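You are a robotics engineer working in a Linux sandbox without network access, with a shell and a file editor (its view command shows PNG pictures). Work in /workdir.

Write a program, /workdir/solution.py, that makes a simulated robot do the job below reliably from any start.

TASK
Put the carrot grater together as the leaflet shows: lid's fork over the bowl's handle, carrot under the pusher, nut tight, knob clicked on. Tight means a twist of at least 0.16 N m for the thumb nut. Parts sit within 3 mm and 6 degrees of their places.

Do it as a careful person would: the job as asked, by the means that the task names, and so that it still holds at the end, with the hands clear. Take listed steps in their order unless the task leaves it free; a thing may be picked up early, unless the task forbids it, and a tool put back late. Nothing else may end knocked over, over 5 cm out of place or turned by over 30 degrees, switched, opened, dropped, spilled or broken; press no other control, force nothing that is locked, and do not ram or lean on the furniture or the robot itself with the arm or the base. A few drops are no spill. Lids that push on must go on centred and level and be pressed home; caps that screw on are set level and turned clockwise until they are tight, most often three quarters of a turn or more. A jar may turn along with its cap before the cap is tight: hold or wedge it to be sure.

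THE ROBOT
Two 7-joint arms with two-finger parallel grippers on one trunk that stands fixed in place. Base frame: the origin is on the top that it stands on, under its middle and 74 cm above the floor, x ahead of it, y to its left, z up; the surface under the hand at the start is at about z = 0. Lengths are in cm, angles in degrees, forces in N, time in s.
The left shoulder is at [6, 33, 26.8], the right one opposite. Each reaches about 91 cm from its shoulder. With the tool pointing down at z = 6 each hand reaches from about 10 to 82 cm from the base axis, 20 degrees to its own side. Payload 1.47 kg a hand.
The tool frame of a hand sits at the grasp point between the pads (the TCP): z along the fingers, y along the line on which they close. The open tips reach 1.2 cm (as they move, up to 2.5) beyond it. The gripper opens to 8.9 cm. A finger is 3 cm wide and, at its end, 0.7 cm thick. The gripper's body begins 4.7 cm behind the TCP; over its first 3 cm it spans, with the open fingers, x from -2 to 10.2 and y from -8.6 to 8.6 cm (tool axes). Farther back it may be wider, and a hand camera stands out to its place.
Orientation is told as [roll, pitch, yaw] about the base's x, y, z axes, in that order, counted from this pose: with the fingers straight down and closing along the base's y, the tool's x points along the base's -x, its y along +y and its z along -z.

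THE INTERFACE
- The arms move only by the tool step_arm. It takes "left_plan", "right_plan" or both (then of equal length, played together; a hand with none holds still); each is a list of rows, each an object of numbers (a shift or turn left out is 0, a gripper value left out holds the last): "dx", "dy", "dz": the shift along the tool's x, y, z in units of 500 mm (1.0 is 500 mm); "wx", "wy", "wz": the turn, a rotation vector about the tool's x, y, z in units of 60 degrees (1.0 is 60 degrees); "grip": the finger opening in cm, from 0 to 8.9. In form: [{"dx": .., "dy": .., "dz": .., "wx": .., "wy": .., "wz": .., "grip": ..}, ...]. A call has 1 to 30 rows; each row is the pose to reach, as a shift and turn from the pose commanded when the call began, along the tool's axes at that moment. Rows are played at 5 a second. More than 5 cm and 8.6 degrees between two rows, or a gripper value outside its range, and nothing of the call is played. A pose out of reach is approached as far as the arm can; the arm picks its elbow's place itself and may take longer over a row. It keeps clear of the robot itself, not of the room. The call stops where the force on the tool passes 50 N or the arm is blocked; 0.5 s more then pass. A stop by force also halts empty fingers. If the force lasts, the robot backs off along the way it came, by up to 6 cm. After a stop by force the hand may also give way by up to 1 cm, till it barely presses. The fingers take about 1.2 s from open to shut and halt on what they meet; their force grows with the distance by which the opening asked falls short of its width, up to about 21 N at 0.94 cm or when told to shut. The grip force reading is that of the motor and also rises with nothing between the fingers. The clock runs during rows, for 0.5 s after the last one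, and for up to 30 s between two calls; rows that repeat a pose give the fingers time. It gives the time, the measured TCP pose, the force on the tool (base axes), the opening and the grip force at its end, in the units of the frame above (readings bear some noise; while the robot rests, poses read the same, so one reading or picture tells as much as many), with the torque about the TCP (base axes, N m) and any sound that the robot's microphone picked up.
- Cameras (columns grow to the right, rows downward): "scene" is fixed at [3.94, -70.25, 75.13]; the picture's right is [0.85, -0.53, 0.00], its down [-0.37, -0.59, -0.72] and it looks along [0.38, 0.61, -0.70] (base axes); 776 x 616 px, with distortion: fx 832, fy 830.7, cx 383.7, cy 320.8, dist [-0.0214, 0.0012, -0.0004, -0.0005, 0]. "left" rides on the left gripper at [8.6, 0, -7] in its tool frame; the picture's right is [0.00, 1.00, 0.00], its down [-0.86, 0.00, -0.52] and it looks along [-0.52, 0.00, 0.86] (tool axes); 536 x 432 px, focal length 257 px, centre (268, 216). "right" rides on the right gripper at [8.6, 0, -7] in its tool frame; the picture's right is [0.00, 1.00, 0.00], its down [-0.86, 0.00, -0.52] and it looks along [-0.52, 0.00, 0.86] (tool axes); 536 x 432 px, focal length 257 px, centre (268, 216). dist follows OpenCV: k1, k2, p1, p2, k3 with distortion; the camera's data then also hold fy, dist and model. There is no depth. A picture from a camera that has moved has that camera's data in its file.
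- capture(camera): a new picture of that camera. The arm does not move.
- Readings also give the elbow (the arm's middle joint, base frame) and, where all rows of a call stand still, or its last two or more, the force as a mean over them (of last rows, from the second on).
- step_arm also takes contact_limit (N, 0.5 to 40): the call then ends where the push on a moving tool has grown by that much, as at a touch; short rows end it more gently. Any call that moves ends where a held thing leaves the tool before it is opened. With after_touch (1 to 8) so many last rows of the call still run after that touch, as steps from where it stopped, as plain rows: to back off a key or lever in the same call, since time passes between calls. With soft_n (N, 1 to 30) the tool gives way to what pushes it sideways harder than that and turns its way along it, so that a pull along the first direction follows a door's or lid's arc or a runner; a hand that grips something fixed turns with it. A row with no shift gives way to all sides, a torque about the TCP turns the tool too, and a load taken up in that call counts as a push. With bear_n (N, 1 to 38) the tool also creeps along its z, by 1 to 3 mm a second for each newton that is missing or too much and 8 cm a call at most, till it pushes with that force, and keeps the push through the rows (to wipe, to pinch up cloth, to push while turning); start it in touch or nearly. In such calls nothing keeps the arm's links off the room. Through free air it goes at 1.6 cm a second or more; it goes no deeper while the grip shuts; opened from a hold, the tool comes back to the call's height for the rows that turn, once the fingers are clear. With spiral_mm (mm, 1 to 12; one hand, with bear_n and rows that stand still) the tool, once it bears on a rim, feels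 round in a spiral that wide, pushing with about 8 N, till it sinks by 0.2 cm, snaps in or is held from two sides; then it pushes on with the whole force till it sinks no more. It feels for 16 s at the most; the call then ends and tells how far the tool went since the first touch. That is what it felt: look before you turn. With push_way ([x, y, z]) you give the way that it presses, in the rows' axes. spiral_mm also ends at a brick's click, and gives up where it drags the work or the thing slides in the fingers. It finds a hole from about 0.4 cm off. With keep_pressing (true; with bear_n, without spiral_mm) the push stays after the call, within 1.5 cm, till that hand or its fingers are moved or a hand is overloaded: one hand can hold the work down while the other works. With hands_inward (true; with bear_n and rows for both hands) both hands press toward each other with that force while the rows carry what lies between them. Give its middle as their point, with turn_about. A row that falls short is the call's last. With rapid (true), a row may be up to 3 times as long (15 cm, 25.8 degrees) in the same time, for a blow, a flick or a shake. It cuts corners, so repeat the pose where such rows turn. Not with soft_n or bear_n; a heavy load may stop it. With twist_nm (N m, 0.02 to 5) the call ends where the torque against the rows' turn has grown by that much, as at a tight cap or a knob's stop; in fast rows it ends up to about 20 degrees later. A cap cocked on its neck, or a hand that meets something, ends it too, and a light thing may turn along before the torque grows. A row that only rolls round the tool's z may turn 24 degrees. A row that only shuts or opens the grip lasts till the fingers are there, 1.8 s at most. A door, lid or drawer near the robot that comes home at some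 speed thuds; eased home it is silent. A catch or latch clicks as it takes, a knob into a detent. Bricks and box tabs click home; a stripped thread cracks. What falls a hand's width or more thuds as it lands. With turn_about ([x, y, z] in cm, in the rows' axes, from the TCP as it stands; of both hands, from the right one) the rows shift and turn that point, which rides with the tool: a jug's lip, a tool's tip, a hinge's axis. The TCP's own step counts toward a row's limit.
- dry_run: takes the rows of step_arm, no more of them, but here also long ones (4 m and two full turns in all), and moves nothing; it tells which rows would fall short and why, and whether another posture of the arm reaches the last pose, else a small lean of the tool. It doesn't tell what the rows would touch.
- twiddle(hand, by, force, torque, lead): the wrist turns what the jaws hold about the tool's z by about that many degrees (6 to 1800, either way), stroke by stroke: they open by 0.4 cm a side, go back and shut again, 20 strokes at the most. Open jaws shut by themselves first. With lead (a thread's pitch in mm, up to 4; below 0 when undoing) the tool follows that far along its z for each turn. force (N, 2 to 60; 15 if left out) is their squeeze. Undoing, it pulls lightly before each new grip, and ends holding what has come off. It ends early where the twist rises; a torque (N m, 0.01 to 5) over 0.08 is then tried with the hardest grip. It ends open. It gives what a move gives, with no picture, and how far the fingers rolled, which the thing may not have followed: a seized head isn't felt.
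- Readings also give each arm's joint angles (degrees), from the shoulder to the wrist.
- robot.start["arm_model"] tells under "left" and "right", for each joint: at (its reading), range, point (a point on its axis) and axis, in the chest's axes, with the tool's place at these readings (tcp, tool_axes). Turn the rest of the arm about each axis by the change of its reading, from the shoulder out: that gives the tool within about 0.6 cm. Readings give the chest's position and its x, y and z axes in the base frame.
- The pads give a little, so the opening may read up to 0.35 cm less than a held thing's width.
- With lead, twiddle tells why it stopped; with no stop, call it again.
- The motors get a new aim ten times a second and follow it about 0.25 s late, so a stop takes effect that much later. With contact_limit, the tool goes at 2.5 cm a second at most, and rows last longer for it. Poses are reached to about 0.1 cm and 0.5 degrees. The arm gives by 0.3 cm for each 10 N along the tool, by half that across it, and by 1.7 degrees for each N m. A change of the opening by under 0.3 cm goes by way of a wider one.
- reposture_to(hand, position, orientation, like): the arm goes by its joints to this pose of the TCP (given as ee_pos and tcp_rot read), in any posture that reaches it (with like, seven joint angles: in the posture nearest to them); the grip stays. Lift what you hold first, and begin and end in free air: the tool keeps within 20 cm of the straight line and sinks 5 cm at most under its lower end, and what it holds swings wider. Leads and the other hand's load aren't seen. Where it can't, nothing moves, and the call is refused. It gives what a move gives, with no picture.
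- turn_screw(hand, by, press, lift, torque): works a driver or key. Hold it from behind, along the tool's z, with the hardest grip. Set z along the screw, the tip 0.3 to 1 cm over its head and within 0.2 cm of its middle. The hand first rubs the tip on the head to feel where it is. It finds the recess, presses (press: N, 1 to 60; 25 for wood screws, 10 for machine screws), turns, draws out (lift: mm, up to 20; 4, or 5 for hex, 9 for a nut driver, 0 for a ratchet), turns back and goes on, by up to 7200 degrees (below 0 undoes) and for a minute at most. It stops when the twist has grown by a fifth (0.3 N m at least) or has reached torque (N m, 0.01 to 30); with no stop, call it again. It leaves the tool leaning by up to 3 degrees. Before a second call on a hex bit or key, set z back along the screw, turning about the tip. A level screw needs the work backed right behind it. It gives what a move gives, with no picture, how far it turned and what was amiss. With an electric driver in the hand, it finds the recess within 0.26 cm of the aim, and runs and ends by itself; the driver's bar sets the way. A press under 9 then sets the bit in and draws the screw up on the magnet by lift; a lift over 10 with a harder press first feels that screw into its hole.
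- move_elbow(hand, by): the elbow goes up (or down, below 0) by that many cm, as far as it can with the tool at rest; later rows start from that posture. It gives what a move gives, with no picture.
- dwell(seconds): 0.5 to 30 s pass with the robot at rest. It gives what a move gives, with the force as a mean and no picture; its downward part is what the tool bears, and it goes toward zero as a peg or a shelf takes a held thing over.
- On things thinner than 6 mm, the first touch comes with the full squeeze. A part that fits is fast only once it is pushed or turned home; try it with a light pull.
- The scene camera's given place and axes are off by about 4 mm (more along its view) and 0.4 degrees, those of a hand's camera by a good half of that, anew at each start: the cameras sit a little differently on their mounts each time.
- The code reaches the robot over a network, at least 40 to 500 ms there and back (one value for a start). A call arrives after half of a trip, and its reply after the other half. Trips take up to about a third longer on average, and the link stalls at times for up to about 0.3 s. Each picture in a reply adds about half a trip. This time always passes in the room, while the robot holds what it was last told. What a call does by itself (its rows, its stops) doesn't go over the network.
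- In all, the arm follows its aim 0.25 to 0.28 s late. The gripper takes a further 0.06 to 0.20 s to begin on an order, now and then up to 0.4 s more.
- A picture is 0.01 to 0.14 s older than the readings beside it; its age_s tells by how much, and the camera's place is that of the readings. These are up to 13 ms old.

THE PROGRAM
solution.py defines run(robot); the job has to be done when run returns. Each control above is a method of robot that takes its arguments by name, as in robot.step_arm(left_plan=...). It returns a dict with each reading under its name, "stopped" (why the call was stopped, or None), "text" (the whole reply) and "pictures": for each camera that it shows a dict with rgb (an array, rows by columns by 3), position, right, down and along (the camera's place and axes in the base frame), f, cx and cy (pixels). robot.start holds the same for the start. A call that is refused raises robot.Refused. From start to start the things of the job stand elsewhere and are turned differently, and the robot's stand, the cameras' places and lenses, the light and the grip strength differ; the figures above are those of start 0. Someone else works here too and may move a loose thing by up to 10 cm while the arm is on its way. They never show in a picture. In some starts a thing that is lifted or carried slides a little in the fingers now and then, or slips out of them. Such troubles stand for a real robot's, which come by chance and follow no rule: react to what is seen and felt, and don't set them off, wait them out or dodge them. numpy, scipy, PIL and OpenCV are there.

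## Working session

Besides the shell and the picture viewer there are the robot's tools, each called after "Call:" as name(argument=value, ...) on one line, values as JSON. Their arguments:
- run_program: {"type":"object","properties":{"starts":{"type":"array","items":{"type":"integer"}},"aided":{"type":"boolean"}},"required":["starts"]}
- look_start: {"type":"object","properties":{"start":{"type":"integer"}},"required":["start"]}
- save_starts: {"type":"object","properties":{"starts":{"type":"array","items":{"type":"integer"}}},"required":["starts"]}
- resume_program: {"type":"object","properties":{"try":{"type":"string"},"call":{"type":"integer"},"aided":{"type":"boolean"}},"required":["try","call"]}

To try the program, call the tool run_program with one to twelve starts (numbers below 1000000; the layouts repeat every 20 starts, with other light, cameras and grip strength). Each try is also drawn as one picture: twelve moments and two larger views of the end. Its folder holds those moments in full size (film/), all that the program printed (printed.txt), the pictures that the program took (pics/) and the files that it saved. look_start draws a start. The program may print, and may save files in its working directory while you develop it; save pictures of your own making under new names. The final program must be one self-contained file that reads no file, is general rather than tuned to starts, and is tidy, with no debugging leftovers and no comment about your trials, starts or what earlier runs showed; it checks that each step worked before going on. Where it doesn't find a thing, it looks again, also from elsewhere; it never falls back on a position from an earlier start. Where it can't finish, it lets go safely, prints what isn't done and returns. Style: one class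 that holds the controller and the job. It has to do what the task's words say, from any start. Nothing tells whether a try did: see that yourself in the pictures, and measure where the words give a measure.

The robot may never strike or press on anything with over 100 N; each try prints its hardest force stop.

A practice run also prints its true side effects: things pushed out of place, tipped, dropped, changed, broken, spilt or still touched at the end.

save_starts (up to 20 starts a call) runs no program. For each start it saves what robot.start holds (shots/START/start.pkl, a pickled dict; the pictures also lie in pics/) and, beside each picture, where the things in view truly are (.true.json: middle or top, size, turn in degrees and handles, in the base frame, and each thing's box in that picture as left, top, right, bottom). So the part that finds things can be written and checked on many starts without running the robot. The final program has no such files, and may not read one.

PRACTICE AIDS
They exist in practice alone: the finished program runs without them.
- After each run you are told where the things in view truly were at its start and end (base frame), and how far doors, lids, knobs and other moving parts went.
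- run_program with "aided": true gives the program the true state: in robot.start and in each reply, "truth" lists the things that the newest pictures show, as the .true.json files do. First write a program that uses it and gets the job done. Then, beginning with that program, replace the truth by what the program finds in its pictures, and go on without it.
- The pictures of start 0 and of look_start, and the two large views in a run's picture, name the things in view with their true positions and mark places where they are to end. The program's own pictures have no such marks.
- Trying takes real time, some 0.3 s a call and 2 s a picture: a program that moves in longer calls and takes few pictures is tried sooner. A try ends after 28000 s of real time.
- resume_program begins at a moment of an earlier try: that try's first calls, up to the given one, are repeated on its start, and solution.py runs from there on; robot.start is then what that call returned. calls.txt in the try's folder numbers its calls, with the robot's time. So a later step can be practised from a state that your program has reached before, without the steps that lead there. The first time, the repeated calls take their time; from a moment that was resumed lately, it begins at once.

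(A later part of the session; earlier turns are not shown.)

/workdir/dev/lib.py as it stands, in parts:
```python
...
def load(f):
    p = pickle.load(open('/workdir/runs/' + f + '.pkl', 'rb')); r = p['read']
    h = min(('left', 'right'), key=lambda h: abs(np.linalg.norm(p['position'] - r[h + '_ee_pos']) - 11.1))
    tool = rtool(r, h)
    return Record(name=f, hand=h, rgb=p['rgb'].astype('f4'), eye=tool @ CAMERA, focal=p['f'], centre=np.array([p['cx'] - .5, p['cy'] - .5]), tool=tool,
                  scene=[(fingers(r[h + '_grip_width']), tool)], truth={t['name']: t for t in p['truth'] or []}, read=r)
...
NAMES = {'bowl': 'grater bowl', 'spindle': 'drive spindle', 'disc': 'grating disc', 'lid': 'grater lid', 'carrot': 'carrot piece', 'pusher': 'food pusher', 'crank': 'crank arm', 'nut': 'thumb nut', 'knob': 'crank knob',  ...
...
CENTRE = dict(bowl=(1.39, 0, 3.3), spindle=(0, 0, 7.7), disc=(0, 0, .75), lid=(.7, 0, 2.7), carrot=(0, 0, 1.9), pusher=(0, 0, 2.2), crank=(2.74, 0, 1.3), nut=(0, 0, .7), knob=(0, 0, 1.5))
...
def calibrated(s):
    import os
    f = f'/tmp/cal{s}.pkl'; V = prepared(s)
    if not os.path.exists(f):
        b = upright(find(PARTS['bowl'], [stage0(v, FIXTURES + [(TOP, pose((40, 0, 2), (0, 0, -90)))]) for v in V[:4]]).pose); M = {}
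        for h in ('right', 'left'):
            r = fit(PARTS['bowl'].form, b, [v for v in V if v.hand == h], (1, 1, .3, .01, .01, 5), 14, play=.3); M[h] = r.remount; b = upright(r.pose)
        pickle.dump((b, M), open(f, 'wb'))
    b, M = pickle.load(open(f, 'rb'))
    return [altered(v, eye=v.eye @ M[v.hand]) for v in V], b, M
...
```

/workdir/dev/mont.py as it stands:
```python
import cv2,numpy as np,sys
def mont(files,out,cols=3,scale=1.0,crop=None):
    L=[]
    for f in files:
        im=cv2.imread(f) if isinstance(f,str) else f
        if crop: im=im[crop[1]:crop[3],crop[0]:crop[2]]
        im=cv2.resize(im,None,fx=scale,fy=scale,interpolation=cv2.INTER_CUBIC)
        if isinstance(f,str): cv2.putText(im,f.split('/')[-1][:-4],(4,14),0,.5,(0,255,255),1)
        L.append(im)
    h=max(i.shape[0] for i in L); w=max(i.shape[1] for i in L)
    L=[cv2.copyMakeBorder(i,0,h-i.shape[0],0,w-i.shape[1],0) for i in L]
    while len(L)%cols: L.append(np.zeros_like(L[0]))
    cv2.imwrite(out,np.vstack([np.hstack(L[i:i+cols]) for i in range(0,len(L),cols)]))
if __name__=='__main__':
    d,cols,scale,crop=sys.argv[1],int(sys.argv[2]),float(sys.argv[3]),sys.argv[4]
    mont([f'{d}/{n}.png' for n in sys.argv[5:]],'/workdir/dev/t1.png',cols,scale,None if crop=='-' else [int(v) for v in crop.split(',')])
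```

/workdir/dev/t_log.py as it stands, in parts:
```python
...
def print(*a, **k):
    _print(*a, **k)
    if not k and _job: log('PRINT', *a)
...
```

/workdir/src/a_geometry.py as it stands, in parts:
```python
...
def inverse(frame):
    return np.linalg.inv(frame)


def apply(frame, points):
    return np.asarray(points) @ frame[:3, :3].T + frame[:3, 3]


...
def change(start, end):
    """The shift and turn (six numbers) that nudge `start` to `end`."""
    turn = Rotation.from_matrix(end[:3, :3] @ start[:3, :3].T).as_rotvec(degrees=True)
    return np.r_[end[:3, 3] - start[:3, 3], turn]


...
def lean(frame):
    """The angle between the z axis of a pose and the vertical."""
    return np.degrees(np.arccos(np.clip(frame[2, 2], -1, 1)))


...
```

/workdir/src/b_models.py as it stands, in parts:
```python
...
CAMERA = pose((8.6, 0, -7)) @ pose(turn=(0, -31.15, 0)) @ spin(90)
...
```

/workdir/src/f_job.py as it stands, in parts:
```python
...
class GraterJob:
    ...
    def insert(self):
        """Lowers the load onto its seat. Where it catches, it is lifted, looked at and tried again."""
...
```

```bash
cd /workdir; cut -c1-250 runs/030_start1/log.txt | grep -v "settle\|find rec\|locate" | sed -n 20,125p | cut -c1-205
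```

```text
 131.4   #16 left [38.83  2.31 20.05] h58 t-10
 131.4  calibrate left <4> = None [-0.04 -0.13 -0.07  0.24  0.1   0.16] [39.19  3.    0.94] y-90.1 l0.0
 131.4 > install spindle
 131.4  > pick spindle
 131.4   plan spindle = plan(left [50.99 11.04 12.97] h-13 t-15 -> [39.03  3.17 13.74] h-45 t-15 tip 3.4) 
 170.1   #17 left [51.04 11.02 21.13] h-13 t-15
 170.1   plan spindle = plan(left [50.94 11.08 12.94] h-12 t-15 -> [39.03  3.17 13.74] h-45 t-15 tip 3.4) 
 179.0   #18 left [50.92 11.08 12.96] h-12 t-15
 182.3   set_grip left 0 = None 1.17 F 27.8
 186.2   #19 left [50.98 11.   21.06] h-12 t-15 TRUE [51.2, 11.0, 16.8] y2.0 t0
 186.2   held [-0.02  0.   -0.02  0.13 -0.04  0.  ] s0.56 [-0.03  0.   -0.09  0.19 -0.39 -0.18] s0.56 e319
 186.2  > insert 
 193.3   #20 left [39.09  3.22 18.47] h-45 t-15 TRUE [39.3, 3.0, 14.2] y-30.0 t0
 193.3   refit bowl <1> <1> = fit([39.2   3.    0.94] y-90.2 l0.0 s0.68 e335) 
 193.3   held [ 0.    0.01 -0.   -0.05 -0.02  0.02] s0.49 [-0.01 -0.    0.06 -0.05  0.31  0.52] s0.48 e318
 202.2   play left <29> = False {'contact_limit': 2.5} at [39.08  3.16 13.79] h-45 t-15 err [ 0.02 -0.    0.01] F [-1.1, 1.4, 0.3] T [0.09, 0.08, -0.01] g 1.17 stopped in row 28 (left hand): the force on t
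 202.2  > let_go 
 205.8  > inspect left spindle
 210.3   #21 left [39.2   3.04 22.85] h-60 t0
 215.1   #22 left [39.22  3.08 22.97] h15 t-0
 219.9   #23 left [39.22  3.07 22.93] h90 t-0
 219.9   refit bowl <3> = fit([39.2   3.05  0.94] y-90.1 l0.0 s0.75 e1155) 
 219.9   refit spindle <3> = fit([39.2   3.    1.74] y-29.8 l0.1 s0.62 e710) 
 219.9  inspect  = True 
 219.9 > install disc
 219.9  > pick disc
 231.5   plan disc = plan(right [ 36.41 -30.77   4.21] h80 t-36 -> [38.96  2.63  9.11] h60 t-30 tip 5.2) 
 244.4   #24 right [ 36.45 -30.92   9.16] h80 t-36
 244.4   plan disc = plan(right [ 36.39 -30.71   4.1 ] h77 t-36 -> [38.96  2.63  9.11] h60 t-30 tip 5.2) 
 252.6   #25 right [ 36.57 -30.74   4.05] h77 t-36
 255.7   > search disc
 264.2    #26 right [ 39.58 -29.59  23.68] h6 t-15
 264.2   plan disc = plan(right [ 36.39 -30.73   4.1 ] h76 t-36 -> [38.96  2.63  9.11] h60 t-30 tip 5.2) 
 275.9   #27 right [ 36.55 -30.66   9.21] h76 t-36
 275.9   plan disc = plan(right [ 36.42 -30.71   4.16] h78 t-36 -> [38.96  2.63  9.11] h60 t-30 tip 5.2) 
 283.7   #28 right [ 36.44 -30.69   4.1 ] h78 t-36
 286.6   set_grip right 0 = None 2.98 F 28.1
 289.5   #29 right [ 36.38 -30.74   9.18] h78 t-36 TRUE [36.5, -30.0, 6.6] y78.0 t6
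 289.5   held [-0.19 -0.07  0.13  0.7  -1.53  0.38] s0.69 [-0.42 -0.11  0.31  1.95 -3.36  2.05] s0.50 e232
 289.5  > insert 
 304.6   #30 right [39.09  2.53 21.9 ] h61 t-30 TRUE [39.3, 2.9, 19.3] y61.0 t0
 304.6   refit spindle <1> <1> = fit([39.2   3.    1.74] y-29.8 l0.1 s0.00 e0) 
 304.6   held [-0.02 -0.    0.02  0.09  0.01  0.03] s0.69 [-0.29 -0.03  0.2   1.46 -2.01  0.32] s0.52 e232
 320.8   play right <72> = False {'contact_limit': 2.5} at [39.05  2.61 10.45] h61 t-30 err [0.01 0.01 0.  ] F [-0.3, -0.7, -0.4] T [-0.02, 0.0, -0.02] g 2.98 stopped in row 30 (right hand): the force on t
 322.2   #31 right [38.98  2.55 10.84] h61 t-30 TRUE [39.2, 2.9, 8.1] y58.0 t0
 322.2   refit bowl <1> <1> = fit([39.16  3.01  0.94] y-90.1 l0.0 s0.87 e214) 
 322.2   held [-0.07  0.    0.06 -0.06 -0.21  0.09] s0.71 [-0.3  -0.03  0.26 -1.22 -2.    5.46] s0.54 e205
 327.8   play right <21> = False {'contact_limit': 2.5} at [39.02  2.56 10.4 ] h61 t-30 err [ 0.02 -0.02 -0.01] F [-0.6, -0.3, 0.0] T [0.02, 0.0, 0.0] g 2.98 stopped in row 11 (right hand): the force on th
 329.2   #32 right [39.01  2.54 10.84] h61 t-30 TRUE [39.2, 2.9, 8.1] y58.0 t1
 329.2   refit bowl <1> <1> = fit([39.16  3.01  0.94] y-90.1 l0.0 s0.87 e213) 
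 329.2   held [-0.01  0.    0.01  0.    0.06  0.08] s0.72 [-0.24 -0.03  0.22  1.23 -1.97  1.43] s0.53 e207
 334.6   play right <20> = False {'contact_limit': 2.5} at [39.01  2.63 10.39] h65 t-30 err [-0.02  0.05  0.  ] F [0.5, 0.4, -0.7] T [-0.04, -0.03, 0.01] g 2.98 stopped in row 10 (right hand): the force on
 336.0   #33 right [38.97  2.65 10.85] h65 t-30 TRUE [39.2, 3.1, 8.1] y62.0 t1
 336.0   refit bowl <1> <1> = fit([39.15  3.01  0.94] y-90.1 l0.0 s0.87 e212) 
 336.0   held [-0.    0.   -0.   -0.   -0.01  0.04] s0.69 [-0.23 -0.04  0.2   0.87 -1.75  1.7 ] s0.53 e208
 343.2   play right <19> = False {'contact_limit': 2.5} at [38.99  2.68  9.33] h58 t-30 err [-0.    0.04  0.  ] F [-0.6, -0.3, 0.0] T [0.04, -0.04, -0.02] g 2.98 stopped in row 17 (right hand): the force o
 343.2  > let_go 
 347.3  > inspect right disc
 352.8   #34 right [39.18  3.03 22.89] h90 t-0
 357.7   #35 right [39.17  3.   22.89] h15 t0
 362.5   #36 right [39.17  3.04 22.98] h-60 t-0
 362.5   refit bowl <3> = fit([39.19  3.    0.93] y-90.1 l0.0 s0.83 e1154) 
 362.5   refit spindle <3> = fit([39.19  3.    1.74] y-31.2 l0.3 s0.63 e357) 
 362.5   refit disc <3> = fit([39.15  2.99  5.8 ] y55.8 l0.5 s0.77 e832) 
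 362.5  inspect  = True 
 362.5 > install lid
 362.5  > pick lid
 374.7   plan lid = plan(left [33.77 35.69  5.31] h4 t0 -> [39.19  7.62 10.68] h-60 t-0 tip 5.9) 
 381.9   #37 left [33.6  35.63 10.27] h4 t0
 381.9   plan lid = plan(left [33.76 35.64  5.32] h4 t0 -> [39.19  7.62 10.68] h-60 t-0 tip 5.9) 
 388.8   #38 left [33.72 35.55  5.31] h4 t0
 391.8   set_grip left 0 = None 3.81 F 28.1
 394.8   #39 left [33.8  35.63 10.27] h3 t-0 TRUE [38.6, 33.3, 8.6] y-26.0 t0
 394.8   held [ 0.01  0.03  0.02 -0.13 -0.15  0.11] s0.58 [ 0.01  0.04  0.02 -0.12 -0.16  0.12] s0.58 e416
 394.8  > insert 
 408.0   #40 left [39.36  7.87 21.91] h-60 t-1 TRUE [39.4, 2.5, 20.5] y-90.0 t3
 408.0   refit spindle <1> <1> = fit([39.19  3.    1.74] y-31.2 l0.3 s0.00 e0) 
 408.0   held [ 0.04  0.03 -0.13 -0.31  1.7   0.38] s0.56 [ 0.06  0.01 -0.01  0.94  3.47  1.07] s0.46 e402
 413.9   play left <69> = False {'contact_limit': 2.5} at [39.39  7.82 20.85] h-60 t1 err [ 0.18  0.11 -0.  ] F [2.4, 3.7, 0.4] T [-0.07, 0.02, 0.14] g 3.76 stopped in row 12 (left hand): the force on the 
 415.2   #41 left [39.28  7.79 21.29] h-60 t1 TRUE [38.9, 2.5, 20.3] y-95.0 t8
 415.2   refit spindle <1> <1> = fit([39.19  3.    1.74] y-31.2 l0.3 s0.00 e0) 
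 415.2   held [ 0.02  0.03  0.01 -0.21  1.07  0.05] s0.22 [ 0.16  0.32 -0.46  1.72  9.32  6.18] s0.46 e385
 419.9   play left <68> = False {'contact_limit': 2.5} at [39.63  7.43 21.65] h-53 t9 err [ 0.26 -0.06  0.11] F [0.8, 3.3, 1.1] T [-0.07, 0.05, 0.03] g 3.76 stopped in row 4 (left hand): the force on the t
 421.3   #42 left [39.64  7.49 22.07] h-53 t10 TRUE [39.6, 2.3, 20.7] y-89.0 t3
 421.3   refit spindle <1> <1> = fit([39.19  3.    1.74] y-31.2 l0.3 s0.00 e0) 
 421.3   held [-0.04  0.04 -0.07  0.65  0.7   0.05] s0.43 [ 0.04  0.07 -0.25 -1.21  1.08 -0.22] s0.62 e386
 425.7   play left <69> = False {'contact_limit': 2.5} at [39.62  7.49 21.87] h-54 t11 err [ 0.26 -0.01 -0.  ] F [1.8, 2.3, 0.6] T [-0.06, -0.02, 0.07] g 3.76 stopped in row 4 (left hand): the force on the
 427.1   #43 left [39.45  7.46 22.26] h-54 t11 TRUE [39.4, 2.4, 20.7] y-89.0 t1
 427.1   refit spindle <1> <1> = fit([39.19  3.    1.74] y-31.2 l0.3 s0.00 e0) 
 427.1   held [ 0.   -0.   -0.01  0.06  0.16 -0.02] s0.61 [ 0.01 -0.   -0.01  0.06  0.17 -0.03] s0.61 e373
 431.4   play left <69> = False {'contact_limit': 2.5} at [39.57  7.65 21.95] h-54 t12 err [ 0.19  0.09 -0.01] F [1.6, 3.0, 1.1] T [-0.05, -0.01, 0.11] g 3.76 stopped in row 4 (left hand): the force on the
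 432.8   #44 left [39.42  7.6  22.34] h-54 t12 TRUE [39.3, 2.5, 20.8] y-90.0 t1
 432.8   refit spindle <1> <1> = fit([39.19  3.    1.74] y-31.2 l0.3 s0.00 e0) 
 432.8   held [ 0.   -0.   -0.01  0.01  0.15 -0.03] s0.62 [ 0.01  0.   -0.01  0.    0.18 -0.01] s0.62 e370
 437.3   play left <70> = False {'contact_limit': 2.5} at [39.37  7.47 22.  ] h-54 t12 err [ 0.11 -0.01 -0.  ] F [1.5, 2.7, -0.7] T [-0.02, 0.01, 0.06] g 3.76 stopped in row 5 (left hand): the force on the
 438.6   #45 left [39.29  7.44 22.39] h-54 t12 TRUE [39.2, 2.3, 20.8] y-90.0 t1
 438.6   refit spindle <1> <1> = fit([39.19  3.    1.74] y-31.2 l0.3 s0.00 e0) 
 438.6   held [ 0.   -0.   -0.01  0.03  0.15 -0.01] s0.61 [ 0.   -0.   -0.01  0.01  0.16 -0.  ] s0.61 e368
 443.0   play left <70> = False {'contact_limit': 2.5} at [39.54  7.48 21.97] h-54 t12 err [0.11 0.03 0.01] F [1.2, 2.3, 0.4] T [0.0, 0.0, 0.12] g 3.76 stopped in row 5 (left hand): the force on the tool c
 444.4   #46 left [39.4   7.35 22.4 ] h-54 t12 TRUE [39.3, 2.3, 20.8] y-90.0 t0
 444.4   refit spindle <1> <1> = fit([39.19  3.    1.74] y-31.2 l0.3 s0.00 e0) 
 444.4   held [ 0.   -0.   -0.01  0.02  0.16 -0.  ] s0.61 [ 0.   -0.   -0.01  0.01  0.18 -0.02] s0.61 e368
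 448.8   play left <66> = False {'contact_limit': 2.5} at [39.43  7.6  21.97] h-54 t12 err [0.11 0.01 0.01] F [1.3, 3.4, 0.1] T [0.02, 0.02, 0.06] g 3.76 stopped in row 5 (left hand): the force on the tool
 450.1   #47 left [39.33  7.58 22.37] h-54 t12 TRUE [39.2, 2.5, 20.8] y-90.0 t0
 450.1   refit spindle <1> <1> = fit([39.19  3.    1.74] y-31.2 l0.3 s0.00 e0) 
 450.1   held [ 0.01 -0.   -0.01  0.03  0.22  0.  ] s0.60 [ 0.01 -0.   -0.01  0.04  0.23  0.01] s0.60 e370
```

```bash
cd /workdir; ls runs/030_start5/pics | wc -l; ls runs/030_start5/pics | head; awk '{print $4}' runs/030_start5/calls.txt | sort | uniq -c; for s in 1 4 5 15; do tail -1 runs/030_start$s/log.txt; done; cat > /tmp/tr.py <<'E'
import pickle,sys
run=sys.argv[1]
for n in sys.argv[2:]:
    d=pickle.load(open(f'/workdir/runs/{run}/s{int(n):03d}.pkl','rb'))
    print(n,[(t['name'].split()[-1],t['centre'],t['yaw'],t['tilt']) for t in d['truth'] or [] if t['name'].split()[-1] in('bowl','spindle','disc','lid','arm','nut','knob','piece','pusher')])
E
python3 /tmp/tr.py 030_start1 36 39 40 41 42 46
```

```text
176
000_left.json
000_left.png
000_right.json
000_right.png
000_scene.json
000_scene.png
010_right.json
010_right.png
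012_right.json
012_right.png
     85 capture
     25 dry_run
     40 dwell
      3 move_elbow
    423 step_arm
1667.7 PRINT touches {'spindle': 1, 'disc': 4, 'lid': 154} real 4158
 451.1 PRINT touches {'spindle': 1, 'disc': 9} real 939
1153.2 PRINT touches {'spindle': 1, 'disc': 4, 'lid': 1, 'pusher': 1, 'crank': 1, 'nut': 1} real 2991
 923.2 PRINT touches {'spindle': 1, 'disc': 3, 'lid': 1, 'pusher': 4} real 1776
36 [('spindle', [39.2, 3.0, 9.5], -33.0, 0), ('disc', [39.1, 3.0, 6.6], 55.0, 0), ('lid', [38.5, 33.3, 3.7], -26.0, 0), ('piece', [23.0, -5.3, 2.9], 38.0, 0), ('pusher', [55.4, 35.5, 2.2], -99.0, 0), ('arm', [23.3, -13.1, 2.3], -100.0, 0), ('nut', [17.2, -22.7, 0.7], -166.0, 0), ('knob', [28.3, -6.0, 2.5], -113.0, 0), ('bowl', [39.2, 1.6, 4.3], -90.0, 0)]
39 [('spindle', [39.2, 3.0, 9.5], -33.0, 0), ('disc', [39.1, 3.0, 6.6], 55.0, 0), ('lid', [38.6, 33.3, 8.6], -26.0, 0), ('piece', [23.0, -5.3, 2.9], 38.0, 0), ('pusher', [55.4, 35.5, 2.2], -99.0, 0), ('arm', [23.3, -13.1, 2.3], -100.0, 0), ('nut', [17.2, -22.7, 0.7], -166.0, 0), ('knob', [28.3, -6.0, 2.5], -113.0, 0), ('bowl', [39.2, 1.6, 4.3], -90.0, 0)]
40 [('spindle', [37.5, -0.9, 11.7], -38.0, 26), ('disc', [38.1, 0.2, 9.0], 48.0, 26), ('lid', [39.4, 2.5, 20.5], -90.0, 3), ('piece', [23.0, -5.3, 2.9], 38.0, 0), ('pusher', [55.4, 35.5, 2.2], -99.0, 0), ('arm', [23.3, -13.1, 2.3], -100.0, 0), ('nut', [17.2, -22.7, 0.7], -166.0, 0), ('knob', [28.3, -6.0, 2.5], -113.0, 0), ('bowl', [38.6, -0.2, 6.5], -90.0, 23)]
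41 [('spindle', [37.7, -1.3, 11.7], -42.0, 26), ('disc', [38.3, -0.2, 9.1], 44.0, 26), ('lid', [38.9, 2.5, 20.3], -95.0, 8), ('piece', [23.0, -5.3, 2.9], 38.0, 0), ('pusher', [55.4, 35.5, 2.2], -99.0, 0), ('arm', [23.3, -13.1, 2.3], -100.0, 0), ('nut', [17.2, -22.7, 0.7], -166.0, 0), ('knob', [28.3, -6.0, 2.5], -113.0, 0), ('bowl', [38.8, -0.5, 6.6], -94.0, 24)]
42 [('spindle', [37.7, -1.1, 11.7], -40.0, 25), ('disc', [38.3, 0.0, 9.0], 46.0, 25), ('lid', [39.6, 2.3, 20.7], -89.0, 3), ('piece', [23.0, -5.3, 2.9], 38.0, 0), ('pusher', [55.4, 35.5, 2.2], -99.0, 0), ('arm', [23.3, -13.1, 2.3], -100.0, 0), ('nut', [17.2, -22.7, 0.7], -166.0, 0), ('knob', [28.3, -6.0, 2.5], -113.0, 0), ('bowl', [38.7, -0.4, 6.5], -93.0, 23)]
46 [('spindle', [37.6, -1.2, 11.7], -40.0, 25), ('disc', [38.1, -0.2, 9.0], 46.0, 25), ('lid', [39.3, 2.3, 20.8], -90.0, 0), ('piece', [23.0, -5.3, 2.9], 38.0, 0), ('pusher', [55.4, 35.5, 2.2], -99.0, 0), ('arm', [23.3, -13.1, 2.3], -100.0, 0), ('nut', [17.2, -22.7, 0.7], -166.0, 0), ('knob', [28.3, -6.0, 2.5], -113.0, 0), ('bowl', [38.6, -0.5, 6.4], -92.0, 23)]
```

```bash
cd /workdir; cut -c1-250 runs/030_start4/log.txt | grep -v "find rec\|locate" | tail -n 62 | grep -v "refit bowl\|#" | cut -c1-215; echo; cut -c1-250 runs/030_start15/log.txt | grep -v "settle\|find rec\|locate" | grep -v "refit \|#\| held" | sed -n 5,200p | cut -c1-190
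```

```text
 307.6   plan disc = plan(right [ 29.5  -29.2    4.42] h74 t-38 -> [38.71  2.95  9.12] h10 t-30 tip 5.2) 
 318.8   travel right [ 29.5  -29.2    9.42] h74 t-38 = None J [  19  -43  -50  176    9   41 -102] elbow z 50.51
 318.8   settle rec [ 29.62 -28.26   1.14] y75.0 l8.0 <1> = fit([ 29.58 -28.28   0.97] y62.0 l7.8 s0.76 e247 sc1.13) 
 318.8   plan disc = plan(right [ 29.46 -29.21   4.25] h77 t-38 -> [38.75  2.83  9.12] h25 t-30 tip 5.2) 
 326.5   settle rec [ 29.58 -28.28   0.97] y62.0 l7.8 <1> = fit([ 29.62 -28.26   1.4 ] y149.8 l8.0 s0.33 e244 sc0.69) 
 329.9   > search disc
 338.4      settle rec [ 29.47 -28.46   0.36] y42.3 l0.0 <1> = fit([ 29.61 -28.29   1.13] y47.3 l8.2 s0.71 e286 sc1.10) 
 338.4   plan disc = plan(right [ 29.38 -29.19   4.42] h61 t-37 -> [38.75  2.83  9.12] h25 t-30 tip 5.2) 
 350.5   travel right [ 29.38 -29.19   9.42] h61 t-37 = None J [ 26 -86 -91 177 -62  61 -47] elbow z 28.7
 350.5   settle rec [ 29.61 -28.29   1.13] y47.3 l8.2 <1> = fit([ 29.66 -28.28   1.38] y151.0 l4.3 s0.62 e240 sc0.94) 
 350.5   plan disc = plan(right [ 29.65 -28.98   4.71] h75 t-33 -> [38.75  2.83  9.12] h25 t-30 tip 5.2) 
 359.1   settle rec [ 29.66 -28.28   1.38] y151.0 l4.3 <1> = fit([ 29.58 -28.27   1.15] y-119.3 l5.5 s0.59 e261 sc0.93) 
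 362.2   set_grip right 0 = None 2.92 F 27.0
 365.3   held [-0.06 -0.04  0.09 -0.13  1.86 -0.1 ] s0.74 [-0.15 -0.06  0.25  0.29  4.07  1.67] s0.64 e254
 365.3  > insert 
 384.5   refit spindle <1> <1> = fit([39.21  3.03  1.75] y99.8 l0.2 s0.00 e0) 
 384.5   held [-0.02  0.01  0.01 -0.08  0.38 -0.06] s0.79 [-0.09  0.02  0.14 -2.8   2.49  1.91] s0.66 e250
 400.0   play right <72> = False {'contact_limit': 2.5} at [39.04  3.13 12.03] h-65 t-26 err [ 0.01 -0.01  0.01] F [0.2, 0.1, 0.6] T [0.01, -0.03, 0.01] g 2.85 stopped in row 24 (right hand): the force on the tool c
 401.4   held [ 0.    0.    0.01  0.06 -0.06  0.02] s0.79 [-0.08  0.03  0.15 -1.62  1.57  0.19] s0.66 e223
 405.8   play right <23> = False {'contact_limit': 2.5} at [39.06  3.09 12.05] h-65 t-26 err [ 0.   -0.04 -0.01] F [-0.5, 0.0, 0.0] T [0.04, -0.01, -0.01] g 2.85 stopped in row 4 (right hand): the force on the tool 
 407.1   held [-0.    0.    0.    0.05  0.02  0.01] s0.81 [-0.04  0.    0.08 -1.51  1.7   1.81] s0.69 e223
 411.7   play right <23> = False {'contact_limit': 2.5} at [39.09  3.21 12.01] h-65 t-26 err [ 0.02  0.04 -0.  ] F [0.1, 0.6, -0.5] T [0.02, -0.02, -0.03] g 2.85 stopped in row 4 (right hand): the force on the tool 
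 413.1   held [ 0.   -0.   -0.    0.03  0.02 -0.01] s0.79 [-0.06  0.01  0.13 -2.07  1.83  1.43] s0.68 e223
 417.5   play right <22> = False {'contact_limit': 2.5} at [39.08  3.05 12.03] h-65 t-26 err [-0.02 -0.13  0.  ] F [0.4, 0.8, 0.7] T [-0.01, 0.01, 0.01] g 2.85 stopped in row 4 (right hand): the force on the tool ch
 419.1   held [ 0.   -0.    0.   -0.02 -0.05  0.01] s0.83 [-0.05  0.01  0.11 -1.28  1.52  0.56] s0.71 e223
 423.6   play right <23> = False {'contact_limit': 2.5} at [39.01  3.21 12.01] h-65 t-26 err [ 0.02  0.05 -0.01] F [-0.7, -0.7, 0.0] T [0.0, 0.03, -0.01] g 2.85 stopped in row 4 (right hand): the force on the tool c
 425.1   held [-0.   -0.   -0.   -0.02  0.04 -0.02] s0.79 [-0.06  0.01  0.12 -1.1   1.74 -0.24] s0.68 e222
 429.4   play right <22> = False {'contact_limit': 2.5} at [39.16  3.17 12.06] h-65 t-26 err [0.01 0.03 0.  ] F [-1.2, -0.5, 1.1] T [-0.01, 0.02, -0.01] g 2.85 stopped in row 4 (right hand): the force on the tool ch
 430.8   held [ 0.    0.    0.   -0.   -0.02  0.03] s0.78 [-0.08  0.02  0.15 -1.51  1.58  0.04] s0.68 e222
 435.2   play right <23> = False {'contact_limit': 2.5} at [39.09  3.33 12.08] h-65 t-26 err [ 0.05  0.06 -0.  ] F [0.7, -0.9, 0.8] T [-0.05, 0.02, 0.02] g 2.85 stopped in row 4 (right hand): the force on the tool c
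 436.7   held [-0.   -0.   -0.   -0.05 -0.02 -0.02] s0.79 [-0.05  0.    0.11 -2.97  1.85  2.94] s0.69 e220
 441.1   play right <23> = False {'contact_limit': 2.5} at [39.08  3.09 11.99] h-65 t-26 err [0.04 0.04 0.  ] F [-0.4, -0.2, 0.8] T [0.01, 0.02, 0.05] g 2.85 stopped in row 4 (right hand): the force on the tool chan
 442.6   held [ 0.    0.   -0.01  0.02 -0.21  0.02] s0.79 [-0.05  0.02  0.11 -1.55  1.82  1.4 ] s0.69 e225
 447.0   play right <22> = False {'contact_limit': 2.5} at [39.18  3.14 12.  ] h-65 t-26 err [-0.01 -0.05 -0.  ] F [-0.3, -0.7, 0.6] T [-0.01, 0.03, 0.02] g 2.85 stopped in row 4 (right hand): the force on the tool 
 448.4   held [-0.    0.   -0.    0.01  0.07  0.05] s0.78 [-0.06  0.01  0.13 -3.32  2.13  4.6 ] s0.66 e223
 451.1 PRINT Not done: row 4 steps farther than a row can; nothing moved
 451.1 PRINT touches {'spindle': 1, 'disc': 9} real 939

 131.6 > install spindle
 131.6  > pick spindle
 131.6   plan spindle = plan(left [51.97 27.44 12.96] h-1 t-15 -> [39.02 -1.84 13.77] h-45 t-15 tip 3.4) 
 169.9   plan spindle = plan(left [51.92 27.53 12.97] h-6 t-15 -> [39.02 -1.84 13.77] h-45 t-15 tip 3.4) 
 182.3   set_grip left 0 = None 1.12 F 27.6
 186.3  > insert 
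 206.8   play left <29> = False {'contact_limit': 2.5} at [38.97 -1.76 13.67] h-48 t-15 err [-0.04  0.    0.  ] F [0.0, 1.2, 0.2] T [0.06, 0.01, -0.01] g 1.12 stopped in row 27 (left hand): 
 206.8  > let_go 
 210.2  > inspect left spindle
 224.2  inspect  = True 
 224.2 > install disc
 224.2  > pick disc
 236.8   plan disc = plan(right [ 43.26 -28.16   4.45] h-2 t-30 -> [38.85 -2.35  9.14] h46 t-30 tip 5.2) 
 245.1   plan disc = plan(right [ 43.31 -28.02   4.39] h-4 t-30 -> [38.85 -2.35  9.14] h46 t-30 tip 5.2) 
 257.3   set_grip right 0 = None 3.0 F 28.1
 260.2  > insert 
 264.9  PRINT the disc slipped out of the fingers; trying again
 264.9  > search disc
 271.2  > pick disc
 271.2   plan disc = plan(right [ 43.39 -28.17   4.35] h14 t-30 -> [38.76 -1.76  9.14] h-29 t-30 tip 5.2) 
 280.7    reaches right <3> = False 
 280.7    reaches right <3> = False 
 280.7    reaches right <3> = False 
 280.7   plan disc = plan(right [ 43.83 -28.48   4.41] h87 t-30 -> [38.85 -2.35  9.14] h46 t-30 tip 5.2) 
 293.7   plan disc = plan(right [ 43.37 -27.97   4.39] h-3 t-30 -> [38.85 -2.35  9.14] h46 t-30 tip 5.2) 
 305.9   travel right [ 43.37 -27.97   9.39] h-3 t-30 = None J [-22 -11  43 168  31  -9  -7] elbow z 56.14
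 305.9   plan disc = plan(right [ 43.4  -27.94   4.37] h-2 t-30 -> [38.85 -2.35  9.14] h46 t-30 tip 5.2) 
 317.5   set_grip right 0 = None 3.0 F 28.3
 320.4  > insert 
 345.9   play right <72> = False {'contact_limit': 2.5} at [38.87 -2.42 18.01] h47 t-30 err [-0.01  0.05 -0.01] F [0.0, 0.9, 0.4] T [0.04, 0.04, -0.01] g 3.0 stopped in row 5 (right hand): t
 358.8   play right <46> = False {'contact_limit': 2.5} at [38.91 -2.45 10.4 ] h47 t-30 err [-0.01 -0.01 -0.  ] F [-0.5, -0.6, 0.0] T [0.0, -0.04, 0.01] g 3.0 stopped in row 5 (right hand): 
 366.9   play right <20> = False {'contact_limit': 2.5} at [38.85 -2.42  9.47] h47 t-31 err [-0.05  0.01 -0.  ] F [0.8, -0.1, 0.4] T [-0.01, 0.03, 0.02] g 3.0 stopped in row 17 (right hand):
 366.9  > let_go 
 371.0  > inspect right disc
 386.9  inspect  = True 
 386.9 > install lid
 386.9  > pick lid
 398.6   plan lid = plan(left [36.34 26.26  5.37] h-69 t-0 -> [39.19  2.61 10.71] h-60 t-0 tip 5.9) 
 408.5   plan lid = plan(left [36.27 26.29  5.4 ] h-69 t-0 -> [39.19  2.61 10.71] h-60 t-0 tip 5.9) 
 419.1   set_grip left 0 = None 3.78 F 27.2
 422.0  > insert 
 454.1   play left <69> = False {'contact_limit': 2.5} at [39.19  2.51 10.9 ] h-60 t-0 err [-0.02 -0.07  0.01] F [-0.1, 0.1, -1.1] T [0.01, 0.04, 0.01] g 3.78 stopped in row 6 (left hand): t
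 454.1  > let_go 
 457.9  > inspect left lid
 471.1  inspect  = True 
 471.1 > install carrot
 471.1  > pick carrot
 471.1   plan carrot = plan(left [22.66 -4.53  4.93] h-60 t-0 -> [39.24  2.52 10.09] h-45 t-0 tip 5.0) 
 486.1   plan carrot = plan(left [22.63 -4.45  4.94] h-60 t-0 -> [39.24  2.52 10.09] h-45 t-0 tip 5.0) 
 496.0   set_grip left 0 = None 2.71 F 27.6
 499.0  > insert 
 516.7   play left <19> = True {'contact_limit': 2.5} at [39.22  2.5  14.69] h-48 t2 err [0.01 0.01 0.  ] F [0.1, 0.0, -0.5] T [0.02, 0.0, -0.02] g 2.68   H 5.11
 516.7  > let_go 
 520.3  > inspect left carrot
 533.9  inspect  = True 
 533.9 > install pusher
 533.9  > pick pusher
 533.9   plan pusher = plan(left [49.54 17.6   6.03] h-15 t-0 -> [39.22  2.52 14.91] h-45 t0 tip 6.0) 
 548.3   plan pusher = plan(left [49.4  17.59  5.8 ] h-16 t1 -> [39.22  2.52 14.91] h-45 t0 tip 6.0) 
 558.4   set_grip left 0 = None 3.77 F 27.9
 561.3  > insert 
 578.0   play left <24> = False {'contact_limit': 2.5} at [39.29  2.51 16.39] h-45 t0 err [0.06 0.   0.  ] F [-0.7, -0.7, 0.7] T [-0.01, 0.03, -0.01] g 3.77 stopped in row 15 (left hand): th
 584.9   play left <17> = False {'contact_limit': 2.5} at [39.24  2.49 16.46] h-45 t0 err [-0.01  0.01 -0.  ] F [-0.4, -0.7, -0.2] T [0.02, -0.01, -0.02] g 3.77 stopped in row 10 (left hand)
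 591.2   play left <18> = False {'contact_limit': 2.5} at [39.38  2.44 16.51] h-45 t0 err [ 0.1  -0.02  0.  ] F [-0.3, 0.0, 0.3] T [0.01, -0.01, 0.02] g 3.77 stopped in row 8 (left hand): th
 598.0   play left <18> = False {'contact_limit': 2.5} at [39.33  2.46 16.43] h-45 t0 err [ 0.02 -0.07 -0.  ] F [-0.9, -0.2, 0.2] T [0.02, 0.02, 0.02] g 3.77 stopped in row 10 (left hand): t
 607.3   play left <21> = True {'contact_limit': 2.5} at [39.27  2.65 14.66] h-45 t-0 err [0.05 0.14 0.05] F [0.4, 0.6, 0.8] T [0.0, 0.02, 0.01] g 3.77   H -0.11
 607.3  > let_go 
 610.8  > inspect left pusher
 624.1  inspect  = True 
 624.1 > install crank
 624.1  > pick crank
 624.1    reaches left <3> = False 
 624.1    reaches left <3> = False 
 624.1    reaches left <3> = False 
 624.1    reaches left <3> = False 
 624.1    reaches left <3> = False 
 624.1    reaches left <3> = False 
 624.1    reaches left <3> = False 
 624.1    reaches left <3> = False 
 624.1    reaches left <3> = False 
 624.1    reaches left <3> = False 
 641.5   plan crank = plan(right [ 22.13 -24.62   4.19] h-65 t-30 -> [38.76 -1.78 17.72] h-36 t-30 tip 4.6) 
 658.3    travel right [ 26.57 -57.51  32.  ] h-50 t-0 = None J [ 14 -50 -42 129 -31  91  33] elbow z 48.59
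 660.3    reaches left <3> = False 
 660.3    reaches left <3> = False 
 660.3    reaches left <3> = False 
 660.3   plan crank = plan(left [ 22.61 -24.51   4.14] h-110 t-30 -> [39.09 -1.58 17.72] h-81 t-30 tip 4.6) 
 678.5   plan crank = plan(left [ 22.34 -24.72   4.04] h-80 t-15 -> [39.02 -1.9  17.61] h-51 t-15 tip 4.6) 
 684.2    play left <9> = False {} at [ 22.4  -24.66  20.89] h-94 t-22 err [0. 0. 0.] F [0.3, 0.2, -0.2] T [0.01, 0.03, 0.04] g 4.56  
 684.2  PRINT the left hand found no way; trying again
 684.2  > search crank
 704.9  > pick crank
 712.4    reaches left <3> = False 
 712.4    reaches left <3> = False 
 712.4    reaches left <3> = False 
 712.4   plan crank = plan(left [ 22.57 -24.62   4.12] h-110 t-30 -> [39.09 -1.58 17.72] h-81 t-30 tip 4.6) 
 727.5   plan crank = plan(left [ 22.36 -24.71   4.04] h-80 t-15 -> [39.02 -1.9  17.61] h-51 t-15 tip 4.6) 
 733.2    play left <9> = False {} at [ 22.52 -24.68  21.09] h-94 t-22 err [0. 0. 0.] F [-0.3, 0.0, 0.9] T [0.03, -0.01, -0.02] g 4.56  
 733.2  PRINT the left hand found no way; trying again
 733.2  > search crank
 750.8  > pick crank
 759.4    reaches left <3> = False 
 759.4    reaches left <3> = False 
 759.4    reaches left <3> = False 
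 759.4   plan crank = plan(left [ 22.58 -24.62   4.12] h-110 t-30 -> [39.09 -1.58 17.72] h-81 t-30 tip 4.6) 
 774.4   travel left [ 22.58 -24.62   9.12] h-110 t-30 = None J [ 30  31  42 120   3  14 -48] elbow z 49.76
 774.4   plan crank = plan(left [ 22.37 -24.72   4.03] h-80 t-15 -> [39.02 -1.9  17.61] h-51 t-15 tip 4.6) 
 780.7    play left <9> = False {} at [ 22.5  -24.58  20.97] h-93 t-22 err [0. 0. 0.] F [0.9, 0.2, -0.2] T [-0.02, 0.0, 0.0] g 4.56  
 780.7  PRINT the left hand found no way; trying again
 780.7  > search crank
 799.3  > pick crank
 807.6    reaches left <3> = False 
 807.6    reaches left <3> = False 
 807.6    reaches left <3> = False 
 807.6   plan crank = plan(left [ 22.51 -24.58   4.12] h-110 t-30 -> [39.09 -1.58 17.72] h-81 t-30 tip 4.6) 
 822.9   plan crank = plan(left [ 22.37 -24.71   4.03] h-80 t-15 -> [39.02 -1.9  17.61] h-51 t-15 tip 4.6) 
 829.2    play left <9> = False {} at [ 22.45 -24.64  21.07] h-94 t-22 err [0. 0. 0.] F [-0.6, -0.8, -0.5] T [-0.04, -0.02, 0.0] g 4.56  
 829.2  PRINT the left hand found no way; trying again
 829.2  > search crank
 846.6  > pick crank
 855.1    reaches left <3> = False 
 855.1    reaches left <3> = False 
 855.1    reaches left <3> = False 
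 855.1   plan crank = plan(left [ 22.53 -24.6    4.12] h-110 t-30 -> [39.09 -1.58 17.72] h-81 t-30 tip 4.6) 
 870.0   plan crank = plan(left [ 22.34 -24.73   4.03] h-80 t-15 -> [39.02 -1.9  17.61] h-51 t-15 tip 4.6) 
 876.1    play left <9> = False {} at [ 22.48 -24.62  21.03] h-94 t-22 err [0. 0. 0.] F [-0.1, 0.1, -0.6] T [0.0, -0.01, 0.0] g 4.56  
 876.1  PRINT the left hand found no way; trying again
 876.1  > search crank
 893.5  > pick crank
 901.7    reaches left <3> = False 
 901.7    reaches left <3> = False 
 901.7    reaches left <3> = False 
 901.7   plan crank = plan(left [ 22.56 -24.59   4.12] h-110 t-30 -> [39.09 -1.58 17.72] h-81 t-30 tip 4.6) 
 916.9   plan crank = plan(left [ 22.32 -24.71   4.03] h-80 t-15 -> [39.02 -1.9  17.61] h-51 t-15 tip 4.6) 
 923.2    play left <9> = False {} at [ 22.42 -24.55  21.07] h-94 t-22 err [0. 0. 0.] F [0.0, -0.1, 0.7] T [-0.04, 0.03, 0.02] g 4.56  
 923.2  PRINT the left hand found no way; trying again
 923.2 PRINT Not done: the crank could not be put in
 923.2 PRINT touches {'spindle': 1, 'disc': 3, 'lid': 1, 'pusher': 4} real 1776
```

```bash
cd /workdir; export OMP_NUM_THREADS=1 OPENBLAS_NUM_THREADS=1; cat > dev/held.py <<'E'
import sys; sys.path.insert(0,'/workdir/dev')
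from lib import *
np.set_printoptions(precision=2)
for run in sys.argv[1:]:
    last=None;n=0
    for f in sorted(glob.glob(f'/workdir/runs/{run}/s*.pkl')):
        d=pickle.load(open(f,'rb'))
        if not d['load']: last=None; continue
        name,grip=d['load']; n=n+1 if name==last else 0; last=name
        t=[t for t in d['truth'] or [] if t['name']==NAMES[name]]
        if t and n<3: print(run[4:],f[-7:-4],name,'true in tool',apply(inverse(d['tool']),t[0]['centre']),'believed',apply(grip,CENTRE[name]),'tilt',t[0]['tilt'],round(lean(d['tool']@grip),1))
E
python3 dev/held.py 030_start5 030_start15 030_start4 | cut -c1-140; grep -l twiddle runs/*/calls.txt; python3 -c "
import pickle,glob
d=pickle.load(open(glob.glob('/workdir/shots/*/start.pkl')[0],'rb')); print(d['arm_model']['right']['range'], d['arm_model']['right']['point'], d['arm_model']['right']['at'])"
```

```text
start5 019 spindle true in tool [-0.85 -0.01  2.63] believed [-0.95 -0.    2.64] tilt 0 0.0
start5 020 spindle true in tool [-0.89  0.04  2.58] believed [-0.98  0.03  2.64] tilt 0 0.2
start5 026 disc true in tool [-0.81  0.04  2.54] believed [-0.81  0.    2.56] tilt 0 0.0
start5 027 disc true in tool [-0.81 -0.04  2.61] believed [-0.79 -0.02  2.57] tilt 0 0.0
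start5 028 disc true in tool [-0.76  0.01  2.57] believed [-0.79 -0.03  2.56] tilt 0 0.0
start5 036 lid true in tool [-3.77  3.79  1.66] believed [-3.75  3.75  1.69] tilt 0 0.1
start5 037 lid true in tool [-3.74  3.72  1.63] believed [-3.76  3.75  1.7 ] tilt 1 0.3
start5 043 carrot true in tool [-0.11  0.01  2.05] believed [-0.12  0.    2.13] tilt 0 0.0
start5 044 carrot true in tool [-0.04 -0.01  2.08] believed [-0.11 -0.02  2.13] tilt 0 0.2
start5 050 pusher true in tool [-0.64  0.01  2.97] believed [-0.59  0.    3.03] tilt 0 0.0
start5 051 pusher true in tool [-0.67  0.01  2.99] believed [-0.76 -0.01  3.18] tilt 1 0.2
start5 052 pusher true in tool [-0.65  0.01  3.03] believed [-0.76 -0.03  3.18] tilt 1 0.3
start5 058 crank true in tool [-1.66  1.27  3.04] believed [-1.59  1.33  3.02] tilt 1 0.7
start5 059 crank true in tool [-1.73  1.27  3.08] believed [-1.62  1.31  3.04] tilt 0 0.1
start5 081 nut true in tool [0.08 0.05 2.02] believed [-0.03  0.    2.07] tilt 0 2.6
start5 082 nut true in tool [0.07 0.01 1.97] believed [-0.   -0.01  2.07] tilt 3 0.1
start15 019 spindle true in tool [-0.66  0.04  4.13] believed [-0.77 -0.    4.16] tilt 0 0.0
start15 020 spindle true in tool [-0.68 -0.01  4.14] believed [-0.78  0.01  4.15] tilt 0 0.2
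start15 026 disc true in tool [-0.86 -0.03  2.71] believed [-0.88  0.    2.62] tilt 0 0.1
start15 032 disc true in tool [-0.87 -0.07  2.53] believed [-0.86  0.    2.52] tilt 0 0.0
start15 033 disc true in tool [-0.87  0.02  2.52] believed [-0.86 -0.07  2.51] tilt 0 0.0
start15 034 disc true in tool [-0.93 -0.04  2.57] believed [-0.86 -0.08  2.5 ] tilt 0 0.3
start15 041 lid true in tool [4.55 2.69 1.79] believed [4.56 2.65 1.75] tilt 0 0.1
start15 042 lid true in tool [4.67 2.64 1.79] believed [4.57 2.68 1.73] tilt 0 0.2
start15 048 carrot true in tool [ 0.11 -0.01  2.09] believed [-0.01 -0.    2.08] tilt 0 1.0
start15 049 carrot true in tool [ 0.07 -0.04  1.69] believed [-0.01  0.01  2.08] tilt 1 0.3
start15 055 pusher true in tool [0.   0.01 2.6 ] believed [-0.03 -0.    2.67] tilt 0 1.2
start15 056 pusher true in tool [ 0.08 -0.04  2.63] believed [-0.06  0.03  2.69] tilt 1 0.2
start15 057 pusher true in tool [ 0.04 -0.    2.61] believed [-0.06  0.03  2.7 ] tilt 1 0.1
start4 019 spindle true in tool [ 0.11 -0.    3.95] believed [ 0.01 -0.    4.03] tilt 0 0.1
start4 020 spindle true in tool [0.13 0.01 3.95] believed [-0.03  0.03  4.03] tilt 0 0.2
start4 035 disc true in tool [-1.21  0.04  2.95] believed [-1.08  0.01  2.77] tilt 8 5.5
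start4 036 disc true in tool [-1.23 -0.01  2.91] believed [-1.17 -0.03  2.85] tilt 1 0.1
start4 037 disc true in tool [-1.26  0.03  2.87] believed [-1.19 -0.02  2.86] tilt 0 0.2
runs/015_start0/calls.txt
runs/017_start0/calls.txt
runs/018_start0/calls.txt
runs/019_start0/calls.txt
runs/020_start0/calls.txt
runs/023_start0/calls.txt
[[-175.0, 175.0], [-116.0, 118.0], [-175.0, 175.0], [-3.0, 181.0], [-175.0, 175.0], [-95.0, 178.0], [-175.0, 175.0]] [[6.0, -33.0, 0.0], [6.0, -33.0, 0.0], [8.3, -31.86, 29.19], [12.45, -28.67, 28.74], [40.2, -7.33, 25.98], [40.2, -7.33, 25.98], [46.21, -2.68, 16.28]] [26.31, 5.02, 11.21, 102.33, -1.02, 72.73, -142.17]
```

```bash
cd /workdir; export OMP_NUM_THREADS=1 OPENBLAS_NUM_THREADS=1; cat > /tmp/a1.py <<'E'
import sys; sys.path.insert(0,'/workdir/dev')
from lib import *
A=[];Z=[]
for s in range(20):
    b,M=pickle.load(open(f'/tmp/cal{s}.pkl','rb')); Z.append(b[2,3])
    for h in M: A.append(change(CAMERA,CAMERA@M[h]))
A=np.array(A); print(A.mean(0),A.std(0),np.mean(Z),np.std(Z))
p=pickle.load(open('/workdir/runs/027_start0/sr0.pkl','rb')); print({k:v for k,v in p.items() if k not in('rgb','read','truth')})
E
python3 /tmp/a1.py; grep -h calibrate runs/030*/log.txt; for r in 017 019 020 023; do echo == $r; grep -i -A2 "twiddle\|rolled" runs/${r}_start0/printed.txt | cut -c1-260 | head -12; done
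```

```text
[-0.002  0.02  -0.048  0.007 -0.08   0.026] [0.204 0.15  0.239 0.205 0.173 0.143] 0.9502750329471612 0.035815644853158135
{'position': array([41.94, -4.92, 37.01]), 'right': array([ 0.342, -0.94 , -0.   ]), 'down': array([-0.94 , -0.342,  0.002]), 'along': array([-0.002, -0.   , -1.   ]), 'f': 257.3, 'cx': 268.0, 'cy': 216.0, 'age_s': 0.02}
  66.5  calibrate right <4> = None [-0.2  -0.29  0.11 -0.18 -0.11 -0.11] [39.19  3.01  0.96] y-90.0 l0.0
 131.4  calibrate left <4> = None [-0.04 -0.13 -0.07  0.24  0.1   0.16] [39.19  3.    0.94] y-90.1 l0.0
  66.2  calibrate right <4> = None [-0.31  0.01  0.23 -0.42 -0.19  0.04] [39.19 -2.    0.95] y-90.0 l0.0
 131.6  calibrate left <4> = None [-0.02  0.05 -0.23  0.13  0.32  0.42] [39.18 -2.01  0.97] y-90.1 l0.0
  70.2  calibrate right <4> = None [ 0.32  0.08 -0.37 -0.2  -0.25  0.17] [39.18  3.    0.93] y-90.0 l0.0
 136.5  calibrate left <4> = None [-0.21  0.22 -0.33  0.15 -0.12  0.02] [39.16  3.03  0.95] y-90.1 l0.0
  59.5  calibrate right <4> = None [-0.39  0.03  0.23 -0.03 -0.05 -0.29] [ 39.19 -17.01   0.92] y-90.0 l0.0
 114.0  calibrate left <4> = None [-0.18 -0.03  0.06 -0.05 -0.03  0.06] [ 39.18 -17.01   0.96] y-90.0 l0.0
== 017
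[39.48, 2.58, 18.32] [0.3, 0.4, 124.1] F [0.9, 0.5, -0.4] T [0.0, 0.01, 0.02] g 3.84 t 463.2 ['fingers rolled: 977.0', 'strokes: 8', 'stopped: the twist at the wrist rose to the torque asked for'] [22.2, -0.6, 19.8, 125.3, 0.7, 55.0, -14.3] the twist at the wr
   TRUE [('drive spindle', [39.3, 2.8, 9.5], -10.0, 0, [1.8, 17.2]), ('crank arm', [39.1, 0.1, 15.9], -94.0, 0, [14.6, 17.2]), ('thumb nut', [39.3, 2.8, 16.7], -123.0, 0, [16.0, 17.4]), ('grater bowl', [39.3, 1.5, 4.3], -90.0, 0, [1.0, 7.6])]
grip left 0 2.39 21.0 F [-0.9, 0.2, 0.1] t 464.9 None
== 019
== 020
== 023
```

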